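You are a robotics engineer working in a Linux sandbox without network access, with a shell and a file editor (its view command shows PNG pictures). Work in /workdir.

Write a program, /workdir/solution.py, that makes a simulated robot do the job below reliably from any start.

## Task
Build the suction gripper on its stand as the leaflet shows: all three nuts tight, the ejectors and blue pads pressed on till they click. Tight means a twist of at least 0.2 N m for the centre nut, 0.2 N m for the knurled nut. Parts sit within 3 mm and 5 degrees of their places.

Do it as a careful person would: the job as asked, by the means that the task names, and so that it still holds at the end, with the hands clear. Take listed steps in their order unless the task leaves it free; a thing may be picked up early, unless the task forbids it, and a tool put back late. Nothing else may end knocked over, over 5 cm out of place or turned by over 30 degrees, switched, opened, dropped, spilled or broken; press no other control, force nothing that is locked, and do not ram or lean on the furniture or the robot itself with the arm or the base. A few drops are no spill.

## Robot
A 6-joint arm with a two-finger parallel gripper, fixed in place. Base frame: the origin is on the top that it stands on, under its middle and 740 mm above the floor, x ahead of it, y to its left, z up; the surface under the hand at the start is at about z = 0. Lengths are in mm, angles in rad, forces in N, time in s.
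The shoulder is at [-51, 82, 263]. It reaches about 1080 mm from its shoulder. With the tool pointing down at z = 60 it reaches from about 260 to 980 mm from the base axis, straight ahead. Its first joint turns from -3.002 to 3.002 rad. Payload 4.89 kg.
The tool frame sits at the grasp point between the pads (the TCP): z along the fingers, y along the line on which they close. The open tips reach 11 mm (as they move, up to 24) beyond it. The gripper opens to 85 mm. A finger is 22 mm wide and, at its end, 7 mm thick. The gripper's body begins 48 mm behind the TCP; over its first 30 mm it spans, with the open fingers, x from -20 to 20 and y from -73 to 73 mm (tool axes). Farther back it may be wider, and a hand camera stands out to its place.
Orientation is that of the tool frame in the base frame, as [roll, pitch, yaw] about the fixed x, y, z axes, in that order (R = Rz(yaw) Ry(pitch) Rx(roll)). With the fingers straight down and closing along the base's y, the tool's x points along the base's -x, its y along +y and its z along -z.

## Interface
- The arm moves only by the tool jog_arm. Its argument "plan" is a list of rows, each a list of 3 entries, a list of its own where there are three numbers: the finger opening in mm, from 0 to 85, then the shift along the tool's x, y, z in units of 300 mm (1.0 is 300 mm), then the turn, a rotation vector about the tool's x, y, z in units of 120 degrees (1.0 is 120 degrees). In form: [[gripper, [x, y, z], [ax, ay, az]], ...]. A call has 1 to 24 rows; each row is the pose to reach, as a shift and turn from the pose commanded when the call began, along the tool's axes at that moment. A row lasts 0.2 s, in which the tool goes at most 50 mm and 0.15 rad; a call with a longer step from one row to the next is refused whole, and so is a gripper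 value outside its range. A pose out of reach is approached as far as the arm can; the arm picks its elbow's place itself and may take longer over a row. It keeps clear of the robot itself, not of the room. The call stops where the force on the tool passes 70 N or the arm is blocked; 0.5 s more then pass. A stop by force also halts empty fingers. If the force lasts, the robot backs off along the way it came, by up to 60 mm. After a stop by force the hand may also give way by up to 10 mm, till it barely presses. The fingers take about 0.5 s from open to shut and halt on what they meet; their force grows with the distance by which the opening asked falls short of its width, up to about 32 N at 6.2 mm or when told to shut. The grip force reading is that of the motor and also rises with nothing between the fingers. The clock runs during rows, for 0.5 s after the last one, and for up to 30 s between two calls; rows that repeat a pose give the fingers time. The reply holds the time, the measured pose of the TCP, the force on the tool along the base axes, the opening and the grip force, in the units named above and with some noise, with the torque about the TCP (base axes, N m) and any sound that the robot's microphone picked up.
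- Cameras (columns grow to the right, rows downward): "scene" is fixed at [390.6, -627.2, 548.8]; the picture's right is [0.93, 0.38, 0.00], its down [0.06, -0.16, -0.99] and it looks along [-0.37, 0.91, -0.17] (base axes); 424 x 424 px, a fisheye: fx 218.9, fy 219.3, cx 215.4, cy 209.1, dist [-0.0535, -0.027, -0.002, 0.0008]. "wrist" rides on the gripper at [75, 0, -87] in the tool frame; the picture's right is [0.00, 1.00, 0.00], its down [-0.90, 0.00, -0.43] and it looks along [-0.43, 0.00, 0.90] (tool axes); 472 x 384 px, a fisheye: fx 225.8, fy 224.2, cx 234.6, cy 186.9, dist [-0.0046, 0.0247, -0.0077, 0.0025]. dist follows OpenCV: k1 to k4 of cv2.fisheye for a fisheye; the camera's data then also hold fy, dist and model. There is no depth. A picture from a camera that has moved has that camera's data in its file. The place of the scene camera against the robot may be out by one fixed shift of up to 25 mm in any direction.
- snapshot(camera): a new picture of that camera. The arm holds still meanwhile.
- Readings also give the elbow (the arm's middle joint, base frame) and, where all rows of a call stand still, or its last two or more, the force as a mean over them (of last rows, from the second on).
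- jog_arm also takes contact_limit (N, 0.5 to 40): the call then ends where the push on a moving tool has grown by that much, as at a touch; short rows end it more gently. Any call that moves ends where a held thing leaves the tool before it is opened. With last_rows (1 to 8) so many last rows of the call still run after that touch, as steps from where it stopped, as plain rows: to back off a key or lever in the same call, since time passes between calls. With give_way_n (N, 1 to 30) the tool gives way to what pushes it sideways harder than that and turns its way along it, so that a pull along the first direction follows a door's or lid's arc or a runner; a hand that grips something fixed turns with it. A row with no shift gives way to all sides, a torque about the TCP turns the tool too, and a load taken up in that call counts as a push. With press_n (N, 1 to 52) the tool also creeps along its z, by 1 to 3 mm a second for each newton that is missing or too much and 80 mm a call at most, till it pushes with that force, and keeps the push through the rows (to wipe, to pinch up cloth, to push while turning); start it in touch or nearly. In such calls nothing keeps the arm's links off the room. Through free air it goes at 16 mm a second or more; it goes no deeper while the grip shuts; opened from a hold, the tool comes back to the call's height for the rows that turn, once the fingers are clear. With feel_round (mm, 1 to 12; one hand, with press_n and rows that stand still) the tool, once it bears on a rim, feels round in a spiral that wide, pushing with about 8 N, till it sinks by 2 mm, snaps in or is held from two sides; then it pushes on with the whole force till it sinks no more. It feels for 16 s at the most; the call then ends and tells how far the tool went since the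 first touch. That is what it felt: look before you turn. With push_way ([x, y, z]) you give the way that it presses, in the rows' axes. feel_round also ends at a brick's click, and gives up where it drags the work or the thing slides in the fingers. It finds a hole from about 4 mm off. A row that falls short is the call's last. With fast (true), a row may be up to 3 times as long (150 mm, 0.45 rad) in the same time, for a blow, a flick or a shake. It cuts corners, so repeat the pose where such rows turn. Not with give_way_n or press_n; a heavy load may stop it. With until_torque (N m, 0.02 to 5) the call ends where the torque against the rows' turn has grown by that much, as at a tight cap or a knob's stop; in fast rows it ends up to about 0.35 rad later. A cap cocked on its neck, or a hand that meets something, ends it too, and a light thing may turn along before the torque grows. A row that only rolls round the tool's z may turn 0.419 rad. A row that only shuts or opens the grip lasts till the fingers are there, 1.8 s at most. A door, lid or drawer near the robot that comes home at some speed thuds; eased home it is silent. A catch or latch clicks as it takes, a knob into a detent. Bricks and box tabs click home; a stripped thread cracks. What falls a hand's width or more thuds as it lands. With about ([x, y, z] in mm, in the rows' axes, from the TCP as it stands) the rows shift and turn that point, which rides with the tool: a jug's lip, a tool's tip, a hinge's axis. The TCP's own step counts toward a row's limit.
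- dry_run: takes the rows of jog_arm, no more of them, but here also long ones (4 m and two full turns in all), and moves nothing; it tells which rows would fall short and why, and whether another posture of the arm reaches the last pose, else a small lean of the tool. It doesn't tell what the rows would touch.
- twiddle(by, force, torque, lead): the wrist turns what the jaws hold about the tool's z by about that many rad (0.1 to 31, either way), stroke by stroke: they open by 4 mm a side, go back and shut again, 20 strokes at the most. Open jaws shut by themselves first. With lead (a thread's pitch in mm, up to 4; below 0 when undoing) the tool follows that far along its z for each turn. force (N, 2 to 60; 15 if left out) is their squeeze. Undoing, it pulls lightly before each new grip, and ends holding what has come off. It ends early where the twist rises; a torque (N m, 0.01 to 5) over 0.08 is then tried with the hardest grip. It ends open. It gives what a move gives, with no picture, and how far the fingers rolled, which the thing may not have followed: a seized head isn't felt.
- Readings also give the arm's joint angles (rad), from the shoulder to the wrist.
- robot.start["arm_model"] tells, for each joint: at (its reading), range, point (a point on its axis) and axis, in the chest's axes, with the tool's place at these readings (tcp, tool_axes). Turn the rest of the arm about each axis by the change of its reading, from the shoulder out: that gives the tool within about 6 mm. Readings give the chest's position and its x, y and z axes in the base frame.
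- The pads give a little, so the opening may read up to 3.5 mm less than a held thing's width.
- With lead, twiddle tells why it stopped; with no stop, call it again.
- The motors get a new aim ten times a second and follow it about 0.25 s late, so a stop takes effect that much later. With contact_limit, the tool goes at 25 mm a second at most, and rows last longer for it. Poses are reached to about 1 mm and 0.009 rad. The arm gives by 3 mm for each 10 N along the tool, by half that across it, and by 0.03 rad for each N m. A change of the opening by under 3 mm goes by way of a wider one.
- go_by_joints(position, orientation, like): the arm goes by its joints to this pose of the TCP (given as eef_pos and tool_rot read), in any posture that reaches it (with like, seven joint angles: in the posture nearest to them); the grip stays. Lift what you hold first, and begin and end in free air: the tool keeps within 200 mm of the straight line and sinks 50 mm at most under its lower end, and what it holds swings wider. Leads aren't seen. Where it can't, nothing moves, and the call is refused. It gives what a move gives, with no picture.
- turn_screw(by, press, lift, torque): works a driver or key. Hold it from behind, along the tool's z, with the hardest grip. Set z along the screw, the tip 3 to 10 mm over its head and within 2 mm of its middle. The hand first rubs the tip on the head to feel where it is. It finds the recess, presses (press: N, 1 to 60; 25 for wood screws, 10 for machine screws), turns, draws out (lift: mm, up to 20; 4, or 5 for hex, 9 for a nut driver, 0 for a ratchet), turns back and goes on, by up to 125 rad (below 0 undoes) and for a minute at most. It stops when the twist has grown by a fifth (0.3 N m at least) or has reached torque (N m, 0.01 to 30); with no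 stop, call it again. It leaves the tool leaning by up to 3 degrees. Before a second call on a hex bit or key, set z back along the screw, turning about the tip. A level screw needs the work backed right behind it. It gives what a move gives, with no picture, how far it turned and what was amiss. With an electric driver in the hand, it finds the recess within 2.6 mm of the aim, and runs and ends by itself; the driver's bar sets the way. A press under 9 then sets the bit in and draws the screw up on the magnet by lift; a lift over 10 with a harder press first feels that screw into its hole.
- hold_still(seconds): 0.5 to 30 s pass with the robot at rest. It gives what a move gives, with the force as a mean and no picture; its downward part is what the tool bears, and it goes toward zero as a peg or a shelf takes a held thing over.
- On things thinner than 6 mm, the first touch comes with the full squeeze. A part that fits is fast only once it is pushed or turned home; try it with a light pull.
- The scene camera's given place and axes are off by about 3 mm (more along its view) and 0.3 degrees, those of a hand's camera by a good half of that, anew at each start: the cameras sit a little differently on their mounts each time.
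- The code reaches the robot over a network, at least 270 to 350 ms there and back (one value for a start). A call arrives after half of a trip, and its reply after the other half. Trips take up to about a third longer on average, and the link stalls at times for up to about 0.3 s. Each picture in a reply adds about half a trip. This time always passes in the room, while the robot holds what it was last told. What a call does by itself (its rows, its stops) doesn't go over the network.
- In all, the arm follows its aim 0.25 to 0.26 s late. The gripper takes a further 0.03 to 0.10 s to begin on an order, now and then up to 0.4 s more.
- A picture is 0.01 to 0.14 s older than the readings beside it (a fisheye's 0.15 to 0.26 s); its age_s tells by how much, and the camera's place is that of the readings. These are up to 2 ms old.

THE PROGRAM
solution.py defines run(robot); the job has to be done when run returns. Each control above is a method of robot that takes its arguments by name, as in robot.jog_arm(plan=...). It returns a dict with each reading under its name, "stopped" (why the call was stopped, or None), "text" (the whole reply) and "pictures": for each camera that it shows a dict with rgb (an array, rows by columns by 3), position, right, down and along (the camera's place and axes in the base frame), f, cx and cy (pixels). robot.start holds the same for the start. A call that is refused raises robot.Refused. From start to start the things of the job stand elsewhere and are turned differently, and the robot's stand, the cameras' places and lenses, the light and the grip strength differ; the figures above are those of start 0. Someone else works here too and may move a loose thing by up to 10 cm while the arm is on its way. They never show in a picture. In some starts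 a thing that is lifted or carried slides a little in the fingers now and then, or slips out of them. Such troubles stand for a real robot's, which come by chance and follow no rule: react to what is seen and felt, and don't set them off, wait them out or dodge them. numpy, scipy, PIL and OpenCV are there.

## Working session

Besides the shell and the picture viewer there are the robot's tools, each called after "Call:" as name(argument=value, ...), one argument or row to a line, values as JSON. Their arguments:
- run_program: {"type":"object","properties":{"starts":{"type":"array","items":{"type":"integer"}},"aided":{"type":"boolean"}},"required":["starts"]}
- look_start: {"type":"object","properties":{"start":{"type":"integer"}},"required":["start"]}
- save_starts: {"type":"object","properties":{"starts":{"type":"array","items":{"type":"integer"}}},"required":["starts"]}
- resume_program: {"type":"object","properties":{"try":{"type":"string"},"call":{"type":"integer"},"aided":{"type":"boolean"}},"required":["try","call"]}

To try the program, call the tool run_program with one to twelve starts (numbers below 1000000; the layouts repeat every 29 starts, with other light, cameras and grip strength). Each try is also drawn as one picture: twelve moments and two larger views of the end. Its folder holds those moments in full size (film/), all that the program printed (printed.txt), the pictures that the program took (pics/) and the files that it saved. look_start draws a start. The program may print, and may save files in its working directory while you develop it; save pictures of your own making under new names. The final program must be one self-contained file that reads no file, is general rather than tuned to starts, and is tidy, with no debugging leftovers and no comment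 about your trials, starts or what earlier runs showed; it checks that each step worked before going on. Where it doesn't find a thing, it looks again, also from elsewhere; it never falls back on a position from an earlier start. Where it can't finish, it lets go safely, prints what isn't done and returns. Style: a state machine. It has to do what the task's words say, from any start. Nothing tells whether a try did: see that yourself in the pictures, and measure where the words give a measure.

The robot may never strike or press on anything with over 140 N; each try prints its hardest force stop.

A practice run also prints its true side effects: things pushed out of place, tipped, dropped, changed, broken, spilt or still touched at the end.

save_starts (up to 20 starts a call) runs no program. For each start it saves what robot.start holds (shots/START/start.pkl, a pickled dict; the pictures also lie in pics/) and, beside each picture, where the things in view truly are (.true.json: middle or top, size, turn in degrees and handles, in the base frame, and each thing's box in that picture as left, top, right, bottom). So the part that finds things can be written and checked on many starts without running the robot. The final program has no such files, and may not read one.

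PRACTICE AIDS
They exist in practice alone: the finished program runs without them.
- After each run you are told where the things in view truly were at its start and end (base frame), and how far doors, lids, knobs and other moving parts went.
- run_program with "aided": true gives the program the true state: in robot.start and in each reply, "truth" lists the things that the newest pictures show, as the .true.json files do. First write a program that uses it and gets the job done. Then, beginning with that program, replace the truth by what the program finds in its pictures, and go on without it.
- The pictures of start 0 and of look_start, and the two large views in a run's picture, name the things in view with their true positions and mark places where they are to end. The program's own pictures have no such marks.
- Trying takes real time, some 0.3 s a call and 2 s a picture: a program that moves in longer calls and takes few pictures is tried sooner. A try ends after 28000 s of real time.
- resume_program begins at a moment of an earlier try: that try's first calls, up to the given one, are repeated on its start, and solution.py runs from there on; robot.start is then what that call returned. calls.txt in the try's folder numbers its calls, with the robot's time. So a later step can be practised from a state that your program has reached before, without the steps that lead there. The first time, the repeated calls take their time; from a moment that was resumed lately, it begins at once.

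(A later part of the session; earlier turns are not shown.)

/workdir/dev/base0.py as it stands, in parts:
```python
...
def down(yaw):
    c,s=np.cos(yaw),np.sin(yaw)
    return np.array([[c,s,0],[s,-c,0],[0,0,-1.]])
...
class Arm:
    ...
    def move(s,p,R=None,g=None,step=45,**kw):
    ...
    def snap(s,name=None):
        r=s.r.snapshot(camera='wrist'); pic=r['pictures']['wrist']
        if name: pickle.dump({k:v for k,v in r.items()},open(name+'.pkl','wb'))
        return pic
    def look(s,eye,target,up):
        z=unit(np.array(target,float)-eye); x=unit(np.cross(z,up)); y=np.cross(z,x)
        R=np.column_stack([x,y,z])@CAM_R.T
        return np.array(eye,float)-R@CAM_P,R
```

Call:
run_program(
  starts=[1],
)

```text
start 1: the program ran to its end; ended at 14 s after 6 calls; force stops 0; side effects: none; picture: runs/004_start1/film.png
truly, at the start (base frame, mm): flange adapter middle [277.0, 330.0, 10.0], turned 95.0 degrees; cross beam middle [401.0, 516.0, 25.0], turned 91.0 degrees; pad plate middle [352.0, 113.0, 23.0], turned 168.0 degrees; pad plate middle [188.0, 323.0, 29.0], turned 10.0 degrees; centre nut middle [92.0, 196.0, 8.0], turned 55.0 degrees; knurled nut middle [349.0, 306.0, 8.0], turned 102.0 degrees; knurled nut middle [469.0, 349.0, 8.0], turned 150.0 degrees; vacuum ejector middle [359.0, 883.0, 18.0], turned -133.0 degrees; vacuum ejector middle [513.0, 501.0, 18.0], turned 84.0 degrees; suction pad middle [458.0, 735.0, 11.0], turned -12.0 degrees; suction pad middle [389.0, 795.0, 11.0], turned 136.0 degrees; suction pad middle [483.0, 798.0, 11.0], turned -127.0 degrees; suction pad middle [479.0, 635.0, 11.0], turned 47.0 degrees; suction pad middle [307.0, 646.0, 11.0], turned -15.0 degrees; suction pad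 middle [358.0, 701.0, 11.0], turned -63.0 degrees; suction pad middle [172.0, 659.0, 11.0], turned 75.0 degrees
truly, at the end (base frame, mm): flange adapter middle [277.0, 330.0, 10.0], turned 95.0 degrees; cross beam middle [401.0, 516.0, 25.0], turned 91.0 degrees; pad plate middle [352.0, 113.0, 23.0], turned 168.0 degrees; pad plate middle [188.0, 323.0, 29.0], turned 10.0 degrees; centre nut middle [92.0, 196.0, 8.0], turned 55.0 degrees; knurled nut middle [349.0, 306.0, 8.0], turned 102.0 degrees; knurled nut middle [469.0, 349.0, 8.0], turned 150.0 degrees; vacuum ejector middle [359.0, 883.0, 18.0], turned -133.0 degrees; vacuum ejector middle [513.0, 501.0, 18.0], turned 84.0 degrees; suction pad middle [172.0, 659.0, 11.0], turned 75.0 degrees; suction pad middle [187.0, 725.0, 11.0], turned 92.0 degrees; leaflet middle [19.0, 599.0, 133.0], turned 90.0 degrees
time_s: 1.3
eef_pos: [351.6, 498.8, 381.9]
tool_rot: [-3.138, -0.002, 3.141]
wrist_force: [-0.1, 0.6, -0.7]
moment: [0.0, -0.02, -0.01]
width: 85.6
grip_force: 0.1
joint angles: [0.808, 0.178, 0.0, 1.539, 1.714, 1.571, 0.808]
elbow: [108.0, 58.5, 681.3]
joints allow a turn about the tool's z of: [2.094, -3.84]
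chest position: [0.1, -0.1, 262.9]
chest axes: [[1.0, 0.0, 0.0], [0.0, 1.0, 0.0], [0.0, 0.0, 1.0]]
dict_keys(['stopped', 'text', 'time_s', 'eef_pos', 'tool_rot', 'wrist_force', 'moment', 'width', 'grip_force', 'joint angles', 'elbow', "joints allow a turn about the tool's z of", 'chest position', 'chest axes', 'pictures']) dict_keys([])
time_s: 4.6
eef_pos: [350.1, 499.9, 380.5]
tool_rot: [-3.14, 0.0, 1.571]
wrist_force: [-0.6, -0.3, 0.6]
moment: [0.01, 0.04, -0.03]
width: 85.6
grip_force: 0.0
joint angles: [0.81, 0.178, 0.0, 1.543, 1.717, 1.569, 2.381]
elbow: [108.0, 58.5, 681.3]
joints allow a turn about the tool's z of: [0.524, -5.411]
chest position: [0.1, -0.1, 262.9]
chest axes: [[1.0, 0.0, 0.0], [0.0, 1.0, 0.0], [0.0, 0.0, 1.0]]
time_s: 6.6
eef_pos: [351.0, 499.8, 380.1]
tool_rot: [-3.138, 0.002, 0.889]
wrist_force: [-0.5, -0.5, -0.4]
moment: [0.02, 0.0, -0.02]
width: 85.6
grip_force: 0.0
joint angles: [0.808, 0.178, 0.0, 1.545, 1.721, 1.567, 3.061]
elbow: [108.0, 58.5, 681.3]
out of reach, approached as far as the arm can: row 6 (row 6: joint 6 at its end (1 is at the shoulder); short by 1.0 mm and 0.105 rad)
joints allow a turn about the tool's z of: [0.0, -6.109]
chest position: [0.1, -0.1, 262.9]
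chest axes: [[1.0, 0.0, 0.0], [0.0, 1.0, 0.0], [0.0, 0.0, 1.0]]
time_s: 12.0
eef_pos: [322.6, 465.5, 291.6]
tool_rot: [3.136, -1.408, -2.25]
wrist_force: [-0.1, 0.4, -0.8]
moment: [-0.02, 0.0, 0.03]
width: 85.6
grip_force: 0.1
joint angles: [0.829, 0.995, 0.0, 0.742, 0.328, 1.627, -0.01]
elbow: [297.3, 267.6, 493.8]
joints allow a turn about the tool's z of: [2.967, -2.967]
chest position: [0.1, -0.1, 262.9]
chest axes: [[1.0, 0.0001, 0.0], [-0.0001, 1.0, 0.0], [0.0, 0.0, 1.0]]
taken dict_keys(['stopped', 'text', 'taken', 'pictures'])
time_s: 14.3
eef_pos: [323.0, 465.6, 291.5]
tool_rot: [3.128, -1.409, -2.243]
wrist_force: [-1.4, 0.5, 0.0]
mean force: [0.11, -0.13, -0.07]
moment: [0.02, -0.01, -0.03]
width: 85.6
grip_force: 0.1
joint angles: [0.829, 0.997, 0.0, 0.74, 0.328, 1.627, -0.012]
elbow: [297.3, 267.6, 493.8]
chest position: [0.1, -0.1, 262.9]
chest axes: [[1.0, 0.0, 0.0], [0.0, 1.0, 0.0], [0.0, 0.0, 1.0]]
```

```bash
cd /workdir; ls -R runs/004_start1; cat runs/004_start1/calls.txt | cut -c1-300
```

```text
runs/004_start1:
calls.txt
film
film.png
leaf0.pkl
pics
printed.txt
solution.py

runs/004_start1/film:
00_0s.png
01_0s.png
02_7s.png
03_7s.png
04_7s.png
05_7s.png
06_12s.png
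07_12s.png
08_12s.png
09_12s.png
10_14s.png
11_14s.png

runs/004_start1/pics:
000_scene.json
000_scene.png
000_wrist.json
000_wrist.png
007_wrist.json
007_wrist.png
1 1.3 s jog_arm
2 4.6 s jog_arm
3 6.6 s jog_arm
4 12.0 s jog_arm
5 12.3 s snapshot
6 14.3 s hold_still
```

View /workdir/runs/004_start1/film.png

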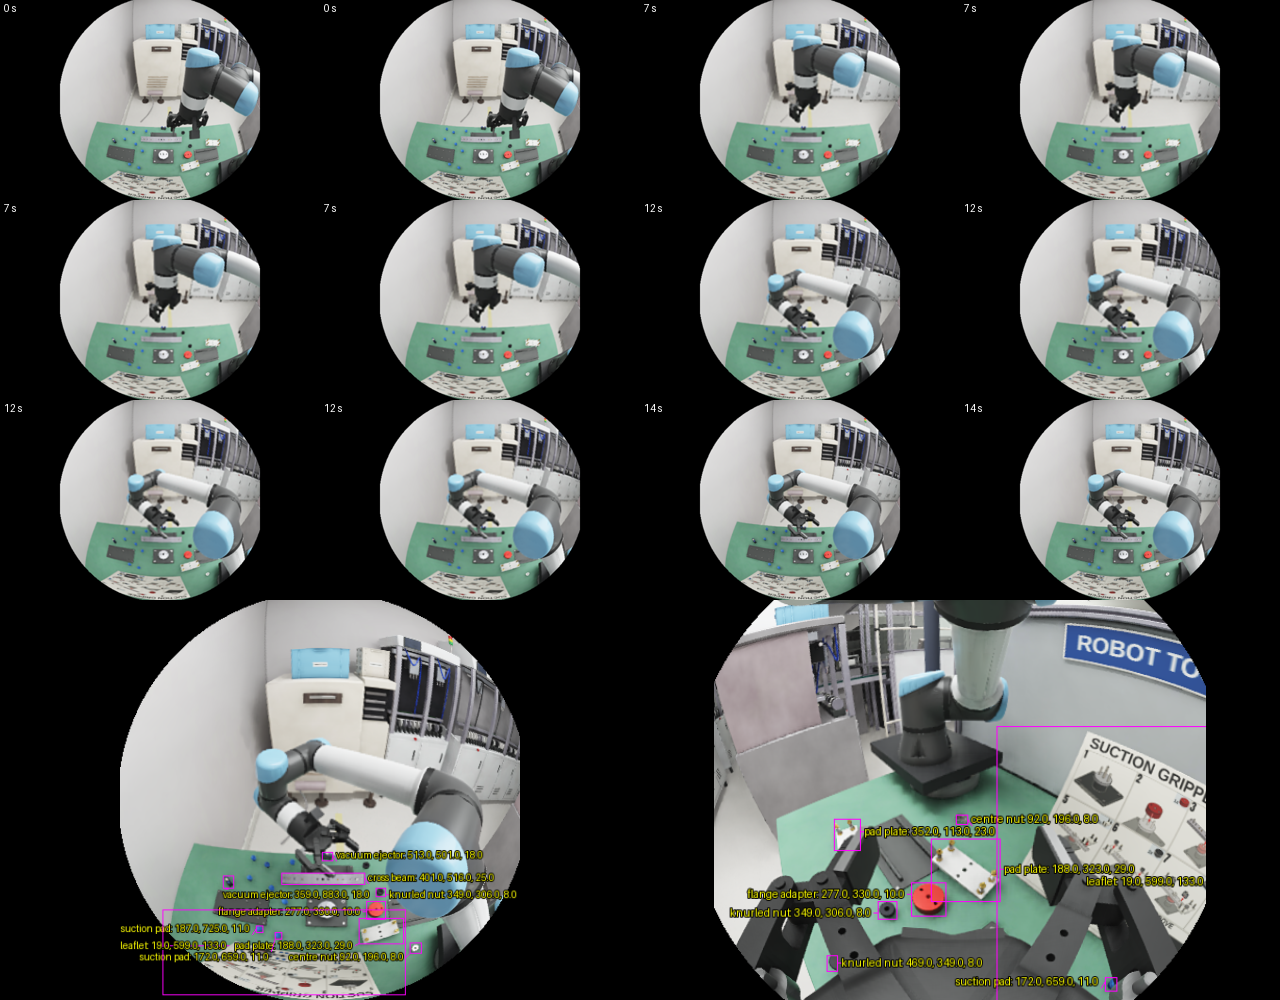

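```bash
cd /workdir; cat > dev/e1.py <<'E'
def run(robot):
    A=Arm(robot)
    A.move([350,500,380])
    A.move([350,500,380],down(np.pi/2))
    n=np.array([np.cos(.52),0,np.sin(.52)]); u=np.array([-np.sin(.52),0,np.cos(.52)])
    c=np.array([19,599,133.])
    k=0
    for d,h,y in [(300,0,0),(175,60,-150),(175,60,-50),(175,60,50),(175,60,150),(175,-50,150),(175,-50,50),(175,-50,-50),(175,-50,-150)]:
        t=c+u*h+[0,y,0]
        p,R=A.look(t+n*d,t,[0,1,0])
        r=A.move(p,R); print(r['eef_pos'],p,r['text'][-300:] if 'reach' in r['text'] else '')
        robot.hold_still(seconds=0.5)
        A.snap(f'leaf{k}'); k+=1
    A.move(A.p+[100,0,100])
E
cat dev/base0.py dev/e1.py > solution.py
```

```text
(no output)
```

Call:
run_program(
  starts=[1],
)

```text
start 1: the program ran to its end; ended at 37 s after 30 calls; force stops 0; side effects: none; picture: runs/005_start1/film.png
truly, at the start (base frame, mm): flange adapter middle [277.0, 330.0, 10.0], turned 95.0 degrees; cross beam middle [401.0, 516.0, 25.0], turned 91.0 degrees; pad plate middle [352.0, 113.0, 23.0], turned 168.0 degrees; pad plate middle [188.0, 323.0, 29.0], turned 10.0 degrees; centre nut middle [92.0, 196.0, 8.0], turned 55.0 degrees; knurled nut middle [349.0, 306.0, 8.0], turned 102.0 degrees; knurled nut middle [469.0, 349.0, 8.0], turned 150.0 degrees; vacuum ejector middle [359.0, 883.0, 18.0], turned -133.0 degrees; vacuum ejector middle [513.0, 501.0, 18.0], turned 84.0 degrees; suction pad middle [458.0, 735.0, 11.0], turned -12.0 degrees; suction pad middle [389.0, 795.0, 11.0], turned 136.0 degrees; suction pad middle [483.0, 798.0, 11.0], turned -127.0 degrees; suction pad middle [479.0, 635.0, 11.0], turned 47.0 degrees; suction pad middle [307.0, 646.0, 11.0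], turned -15.0 degrees; suction pad middle [358.0, 701.0, 11.0], turned -63.0 degrees; suction pad middle [172.0, 659.0, 11.0], turned 75.0 degrees
truly, at the end (base frame, mm): flange adapter middle [277.0, 330.0, 10.0], turned 95.0 degrees; cross beam middle [401.0, 516.0, 25.0], turned 91.0 degrees; pad plate middle [352.0, 113.0, 23.0], turned 168.0 degrees; pad plate middle [188.0, 323.0, 29.0], turned 10.0 degrees; centre nut middle [92.0, 196.0, 8.0], turned 55.0 degrees; vacuum ejector middle [359.0, 883.0, 18.0], turned -133.0 degrees; vacuum ejector middle [513.0, 501.0, 18.0], turned 84.0 degrees; suction pad middle [307.0, 646.0, 11.0], turned -15.0 degrees; suction pad middle [172.0, 659.0, 11.0], turned 75.0 degrees; suction pad middle [187.0, 725.0, 11.0], turned 92.0 degrees; leaflet middle [19.0, 599.0, 133.0], turned 90.0 degrees
[184.0, 569.8, 227.3] [183.1451997  568.90743191 226.98327596] 
[43.9, 418.8, 216.5] [ 44.85499397 418.90743191 216.94240952] 
[43.6, 519.3, 216.8] [ 44.85499397 518.90743191 216.94240952] 
[43.9, 619.2, 217.7] [ 44.85499397 618.90743191 216.94240952] 
[45.8, 720.1, 216.3] [ 44.85499397 718.90743191 216.94240952] 
[99.7, 719.0, 121.8] [ 99.51180913 718.90743191 121.48229975] 
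[99.8, 619.9, 122.8] [ 99.51180913 618.90743191 121.48229975] 
[98.8, 520.2, 121.1] [ 99.51180913 518.90743191 121.48229975] 
[98.8, 418.9, 122.1] [ 99.51180913 418.90743191 121.48229975]
```

```bash
cd /workdir; cat > tmp/cam.py <<'E'
import numpy as np, cv2, pickle
def proj(pic,P):
    P=np.asarray(P,float)
    R=np.array([pic['right'],pic['down'],pic['along']])
    q=(P-pic['position'])@R.T
    r=np.hypot(q[...,0],q[...,1]); th=np.arctan2(r,q[...,2]); k=pic['dist']; t2=th*th
    td=th*(1+t2*(k[0]+t2*(k[1]+t2*(k[2]+t2*k[3]))))
    s=td/np.maximum(r,1e-9)
    return np.stack([pic['cx']+pic['f']*s*q[...,0],pic['cy']+pic['fy']*s*q[...,1]],-1)
def rect(pic,o,ex,ey,w,h,res):
    xs=np.arange(-w/2,w/2,res); ys=np.arange(-h/2,h/2,res)
    P=np.array(o,float)+xs[None,:,None]*np.array(ex)+ys[:,None,None]*np.array(ey)
    uv=proj(pic,P).astype(np.float32)
    return cv2.remap(pic['rgb'],uv[...,0],uv[...,1],cv2.INTER_CUBIC)[:,:,::-1]
E
cat > tmp/l.py <<'E'
import sys; sys.path.insert(0,'tmp')
from cam import *
n=np.array([np.cos(.52),0,np.sin(.52)]); u=np.array([-np.sin(.52),0,np.cos(.52)]); c=np.array([19,599,133.])
L=[(300,0,0),(175,60,-150),(175,60,-50),(175,60,50),(175,60,150),(175,-50,150),(175,-50,50),(175,-50,-50),(175,-50,-150)]
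ims=[]
for k,(d,h,y) in enumerate(L):
    pic=pickle.load(open(f'runs/005_start1/leaf{k}.pkl','rb'))['pictures']['wrist']
    if k==0: cv2.imwrite('tmp/leaf_all.png',rect(pic,c,[0,1,0],-u,520,360,0.4)); continue
    ims.append(rect(pic,c+u*h+[0,y+50,0],[0,1,0],-u,180,180,0.25))
cv2.imwrite('tmp/leaf_a.png',np.vstack([np.hstack(ims[:2]),np.hstack([ims[7],ims[6]])]))
cv2.imwrite('tmp/leaf_b.png',np.vstack([np.hstack(ims[2:4]),np.hstack([ims[5],ims[4]])]))
E
python3 tmp/l.py
```

```text
(no output)
```

View /workdir/tmp/leaf_all.png

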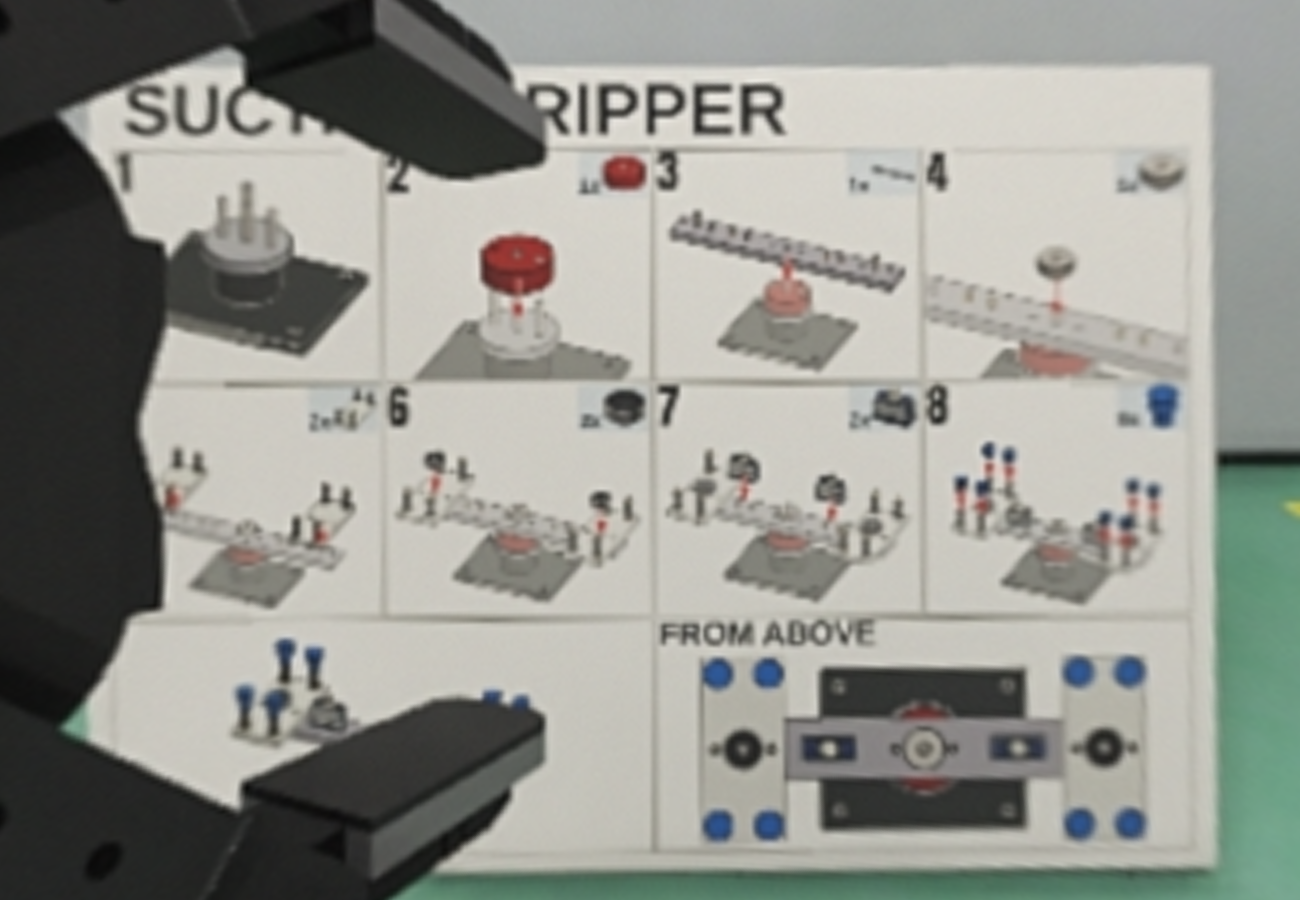

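View /workdir/tmp/leaf_a.png

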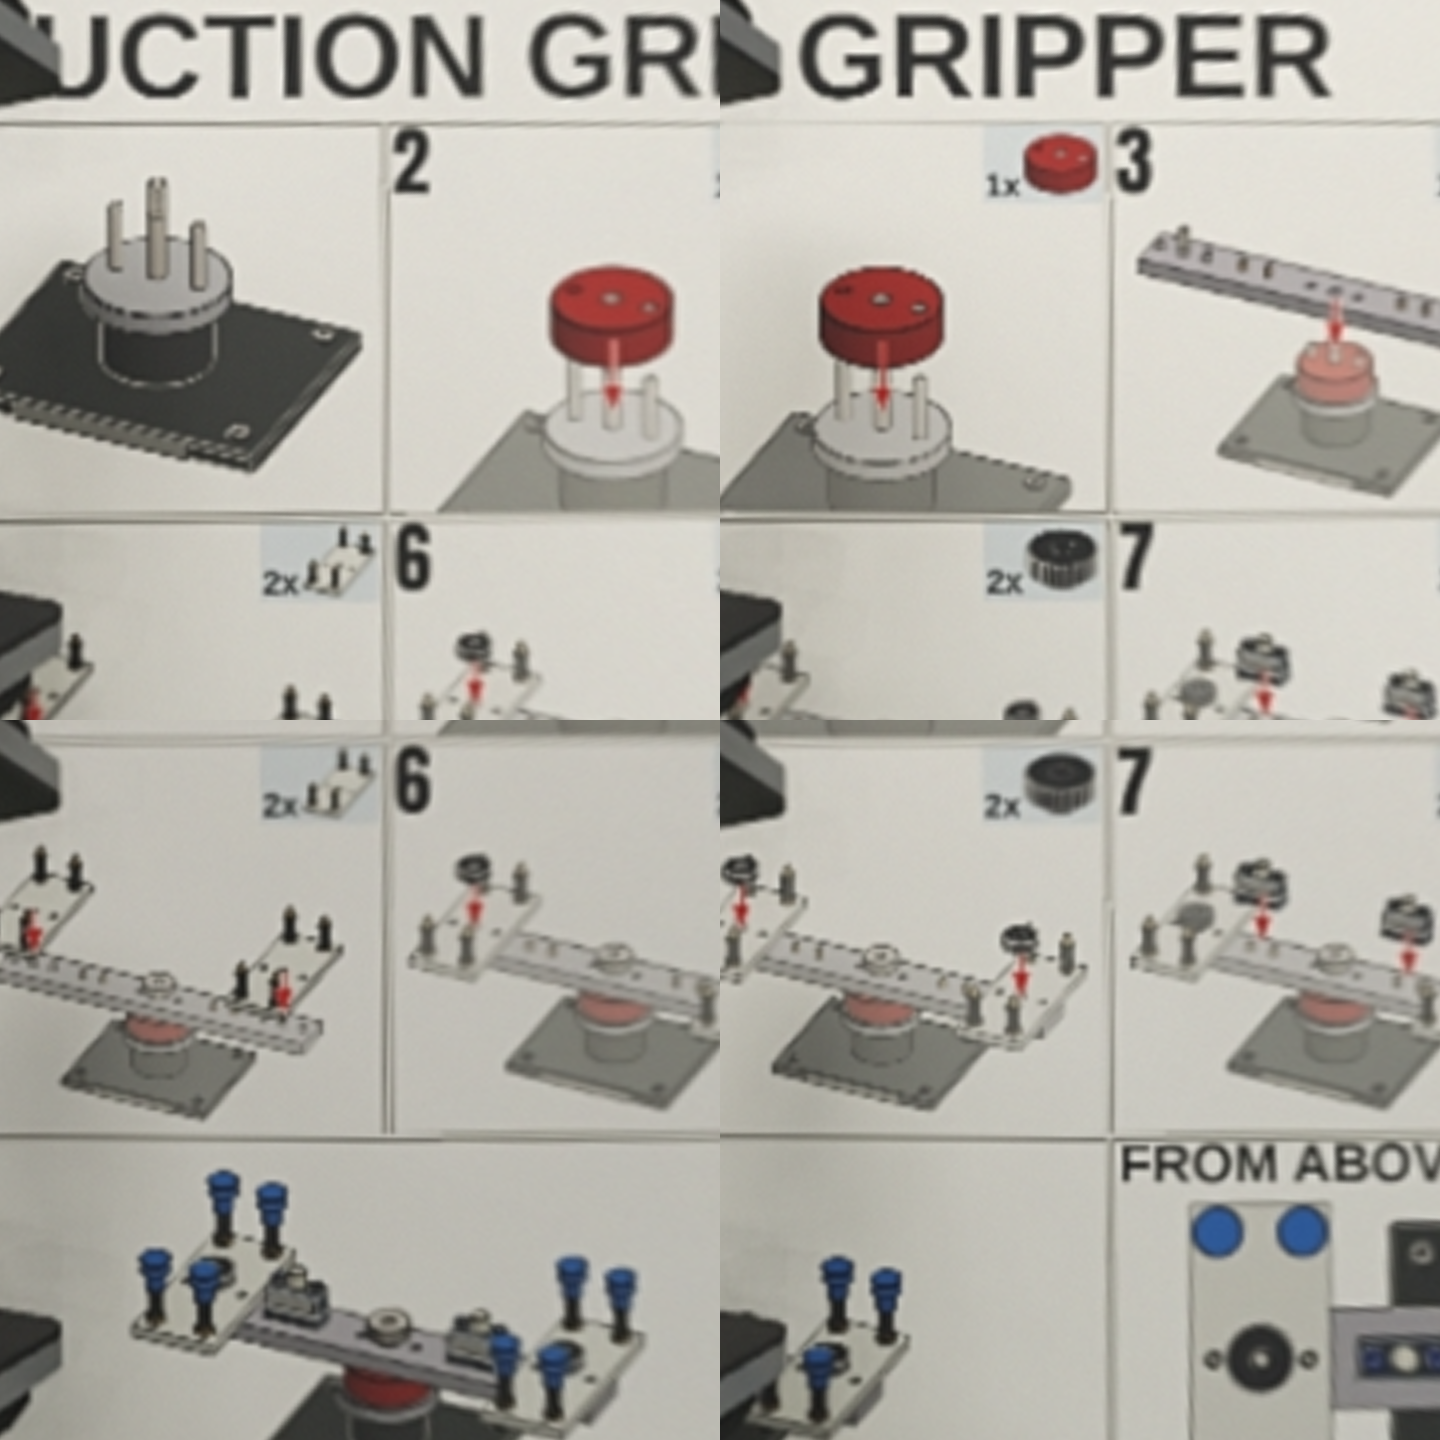

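View /workdir/tmp/leaf_b.png

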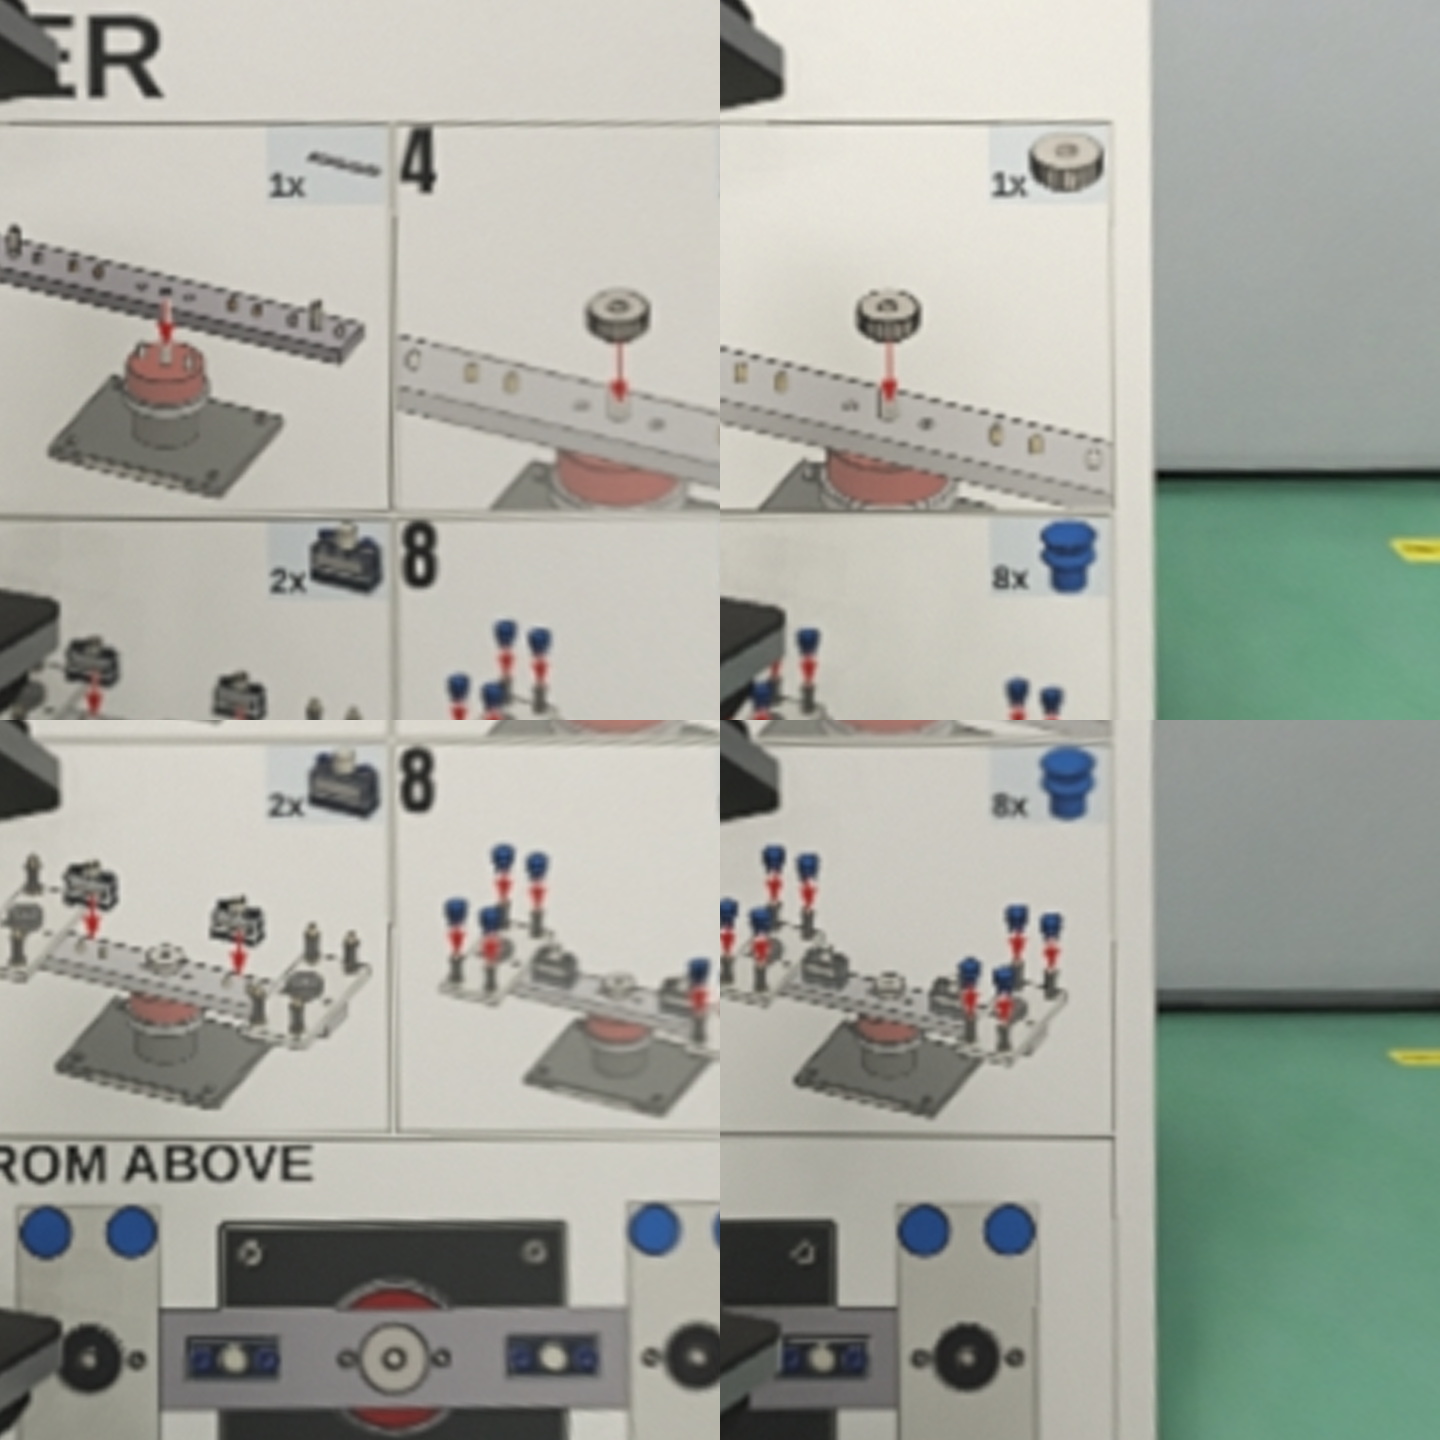

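```bash
cd /workdir; cat > dev/e2.py <<'E'
def run(robot):
    A=Arm(robot)
    print(robot.start['truth'] if 'truth' in robot.start else None)
    items=[('stand',[283,512,100]),('adapter',[277,330,20]),('plate',[352,113,50]),('cnut',[92,196,15]),('knut',[469,349,15]),('beam',[401,516,50]),('beamend',[401,400,50]),('ej',[513,501,36]),('pad',[479,635,21])]
    for name,c in items:
        A.move([A.p[0],A.p[1],220])
        az=np.arctan2(c[1],c[0])
        for k,dy in enumerate([-1.9,0,1.9]):
            yaw=az+np.pi+dy
            A.move([c[0],c[1],220],down(az+np.pi+(dy if k else 0)*0)) if k==0 else None
            A.move([c[0],c[1],c[2]+45],down(yaw))
            robot.hold_still(seconds=0.5)
            A.snap(f'{name}{k}')
        A.move([A.p[0],A.p[1],220],down(az+np.pi))
E
cat dev/base0.py dev/e2.py > solution.py
```

```text
(no output)
```

Call:
run_program(
  starts=[1],
  aided=true,
)

```text
start 1: the program ran to its end; ended at 195 s after 108 calls; force stops 0; side effects: pressed on grip bench with the arm or base; picture: runs/006_start1/film.png
truly, at the start (base frame, mm): flange adapter middle [277.0, 330.0, 10.0], turned 95.0 degrees; cross beam middle [401.0, 516.0, 25.0], turned 91.0 degrees; pad plate middle [352.0, 113.0, 23.0], turned 168.0 degrees; pad plate middle [188.0, 323.0, 29.0], turned 10.0 degrees; centre nut middle [92.0, 196.0, 8.0], turned 55.0 degrees; knurled nut middle [349.0, 306.0, 8.0], turned 102.0 degrees; knurled nut middle [469.0, 349.0, 8.0], turned 150.0 degrees; vacuum ejector middle [359.0, 883.0, 18.0], turned -133.0 degrees; vacuum ejector middle [513.0, 501.0, 18.0], turned 84.0 degrees; suction pad middle [458.0, 735.0, 11.0], turned -12.0 degrees; suction pad middle [389.0, 795.0, 11.0],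 turned 136.0 degrees; suction pad middle [483.0, 798.0, 11.0], turned -127.0 degrees; suction pad middle [479.0, 635.0, 11.0], turned 47.0 degrees; suction pad middle [307.0, 646.0, 11.0], turned -15.0 degrees; suction pad middle [358.0, 701.0, 11.0], turned -63.0 degrees; suction pad middle [172.0, 659.0, 11.0], turned 75.0 degrees
truly, at the end (base frame, mm): flange adapter middle [277.0, 330.0, 10.0], turned 95.0 degrees; cross beam middle [401.0, 516.0, 25.0], turned 91.0 degrees; pad plate middle [352.0, 113.0, 23.0], turned 168.0 degrees; pad plate middle [188.0, 323.0, 29.0], turned 10.0 degrees; centre nut middle [92.0, 196.0, 8.0], turned 55.0 degrees; knurled nut middle [349.0, 306.0, 8.0], turned 102.0 degrees; knurled nut middle [469.0, 349.0, 8.0], turned 150.0 degrees; vacuum ejector middle [359.0, 883.0, 18.0], turned -133.0 degrees; vacuum ejector middle [513.0, 501.0, 18.0], turned 84.0 degrees; suction pad middle [458.0, 735.0, 11.0], turned -12.0 degrees; suction pad middle [389.0, 795.0, 11.0], turned 136.0 degrees; suction pad middle [483.0, 798.0, 11.0], turned -127.0 degrees; suction pad middle [479.0, 635.0, 11.0], turned 47.0 degrees; suction pad middle [307.0, 646.0, 11.0], turned -15.0 degrees; suction pad middle [358.0, 701.0, 11.0], turned -63.0 degrees; suction pad middle [172.0, 659.0, 11.0], turned 75.0 degrees
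, {'name': 'pad plate', 'centre': [188.0, 323.0, 29.0], 'size': [56.0, 124.0, 42.0], 'yaw': 10.0, 'tilt': 8, 'foot_top_z': [0.0, 58.0]}, {'name': 'centre nut', 'centre': [92.0, 196.0, 8.0], 'size': [28.0, 28.0, 15.0], 'yaw': 55.0, 'tilt': 0, 'foot_top_z': [0.0, 15.0]}, {'name': 'knurled nut', 'centre': [349.0, 306.0, 8.0], 'size': [28.0, 28.0, 15.0], 'yaw': 102.0, 'tilt': 0, 'foot_top_z': [0.0, 15.0]}, {'name': 'knurled nut', 'centre': [469.0, 349.0, 8.0], 'size': [28.0, 28.0, 15.0], 'yaw': 150.0, 'tilt': 0, 'foot_top_z': [0.0, 15.0]}, {'name': 'vacuum ejector', 'centre': [359.0, 883.0, 18.0], 'size': [38.0, 18.0, 36.0], 'yaw': -133.0, 'tilt': 0, 'foot_top_z': [0.0, 36.0]}, {'name': 'vacuum ejector', 'centre': [513.0, 501.0, 18.0], 'size': [38.0, 18.0, 36.0], 'yaw': 84.0, 'tilt': 0, 'foot_top_z': [0.0, 36.0]}, {'name': 'suction pad', 'centre': [458.0, 735.0, 11.0], 'size': [20.0, 20.0, 21.0], 'yaw': -12.0, 'tilt': 0, 'foot_top_z': [0.0, 21.0]}, {'name': 'suction pad', 'centre': [389.0, 795.0, 11.0], 'size': [20.0, 20.0, 21.0], 'yaw': 136.0, 'tilt': 0, 'foot_top_z': [0.0, 21.0]}, {'name': 'suction pad', 'centre': [483.0, 798.0, 11.0], 'size': [20.0, 20.0, 21.0], 'yaw': -127.0, 'tilt': 0, 'foot_top_z': [0.0, 21.0]}, {'name': 'suction pad', 'centre': [479.0, 635.0, 11.0], 'size': [20.0, 20.0, 21.0], 'yaw': 47.0, 'tilt': 0, 'foot_top_z': [0.0, 21.0]}, {'name': 'suction pad', 'centre': [307.0, 646.0, 11.0], 'size': [20.0, 20.0, 21.0], 'yaw': -15.0, 'tilt': 0, 'foot_top_z': [0.0, 21.0]}, {'name': 'suction pad', 'centre': [358.0, 701.0, 11.0], 'size': [20.0, 20.0, 21.0], 'yaw': -63.0, 'tilt': 0, 'foot_top_z': [0.0, 21.0]}, {'name': 'suction pad', 'centre': [172.0, 659.0, 11.0], 'size': [20.0, 20.0, 21.0], 'yaw': 75.0, 'tilt': 0, 'foot_top_z': [0.0, 21.0]}]
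STOP stopped in row 3: the arm was blocked (upper arm on something outside); the commanded pose is now the measured one
STOP stopped in row 2: the arm was blocked (upper arm on something outside); the commanded pose is now the measured one
STOP stopped in row 2: the arm was blocked (upper arm on something outside); the commanded pose is now the measured one
STOP stopped in row 2: the arm was blocked (upper arm on something outside); the commanded pose is now the measured one
STOP stopped in row 3: the arm was blocked (upper arm on something outside); the commanded pose is now the measured one
STOP stopped in row 1: the arm was blocked (upper arm on something outside); the commanded pose is now the measured one
```

```bash
cd /workdir; cat > tmp/v.py <<'E'
import sys; sys.path.insert(0,'tmp')
from cam import *
def sheet(names,out,S=4,w=130,h=110,cy=200):
    rows=[]
    for n in names:
        r=[]
        for k in range(3):
            d=pickle.load(open(f'runs/006_start1/{n}{k}.pkl','rb')); pic=d['pictures']['wrist']
            im=pic['rgb'][cy-h//2:cy+h//2,235-w//2:235+w//2,::-1]
            r.append(cv2.resize(im,None,fx=S,fy=S,interpolation=cv2.INTER_CUBIC))
        rows.append(np.hstack(r))
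    cv2.imwrite(out,np.vstack(rows))
sheet(['stand','plate'],'tmp/a.png',S=3,w=190,h=200,cy=200)
sheet(['adapter','knut','ej','pad'],'tmp/b.png',S=5,w=100,h=76,cy=212)
d=pickle.load(open(f'runs/006_start1/stand0.pkl','rb')); print(d.keys()); print([ (t['name']) for t in d['truth']])
E
python3 tmp/v.py; ls runs/006_start1/film; sed -n 35,60p runs/006_start1/calls.txt | tr '\n' ';'
```

```text
dict_keys(['stopped', 'text', 'taken', 'truth', 'pictures'])
['flange adapter', 'cross beam', 'pad plate', 'pad plate', 'centre nut', 'knurled nut', 'knurled nut', 'vacuum ejector', 'vacuum ejector', 'suction pad', 'suction pad', 'suction pad', 'suction pad', 'suction pad', 'suction pad', 'suction pad']
00_0s.png
01_19s.png
02_30s.png
03_47s.png
04_64s.png
05_76s.png
06_94s.png
07_105s.png
08_128s.png
09_153s.png
10_173s.png
11_195s.png
35 65.8 s snapshot;36 69.6 s jog_arm;37 70.6 s jog_arm;38 72.0 s jog_arm;39 73.1 s jog_arm;40 74.4 s hold_still;41 74.7 s snapshot;42 76.0 s jog_arm;43 77.3 s hold_still;44 77.6 s snapshot;45 78.9 s jog_arm;46 80.2 s hold_still;47 80.5 s snapshot;48 82.0 s jog_arm;49 83.1 s jog_arm;50 85.3 s jog_arm;51 88.9 s jog_arm;52 90.2 s hold_still;53 90.5 s snapshot;54 94.3 s jog_arm;55 95.6 s hold_still;56 96.0 s snapshot;57 99.7 s jog_arm;58 101.1 s hold_still;59 101.4 s snapshot;60 105.2 s jog_arm;
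```

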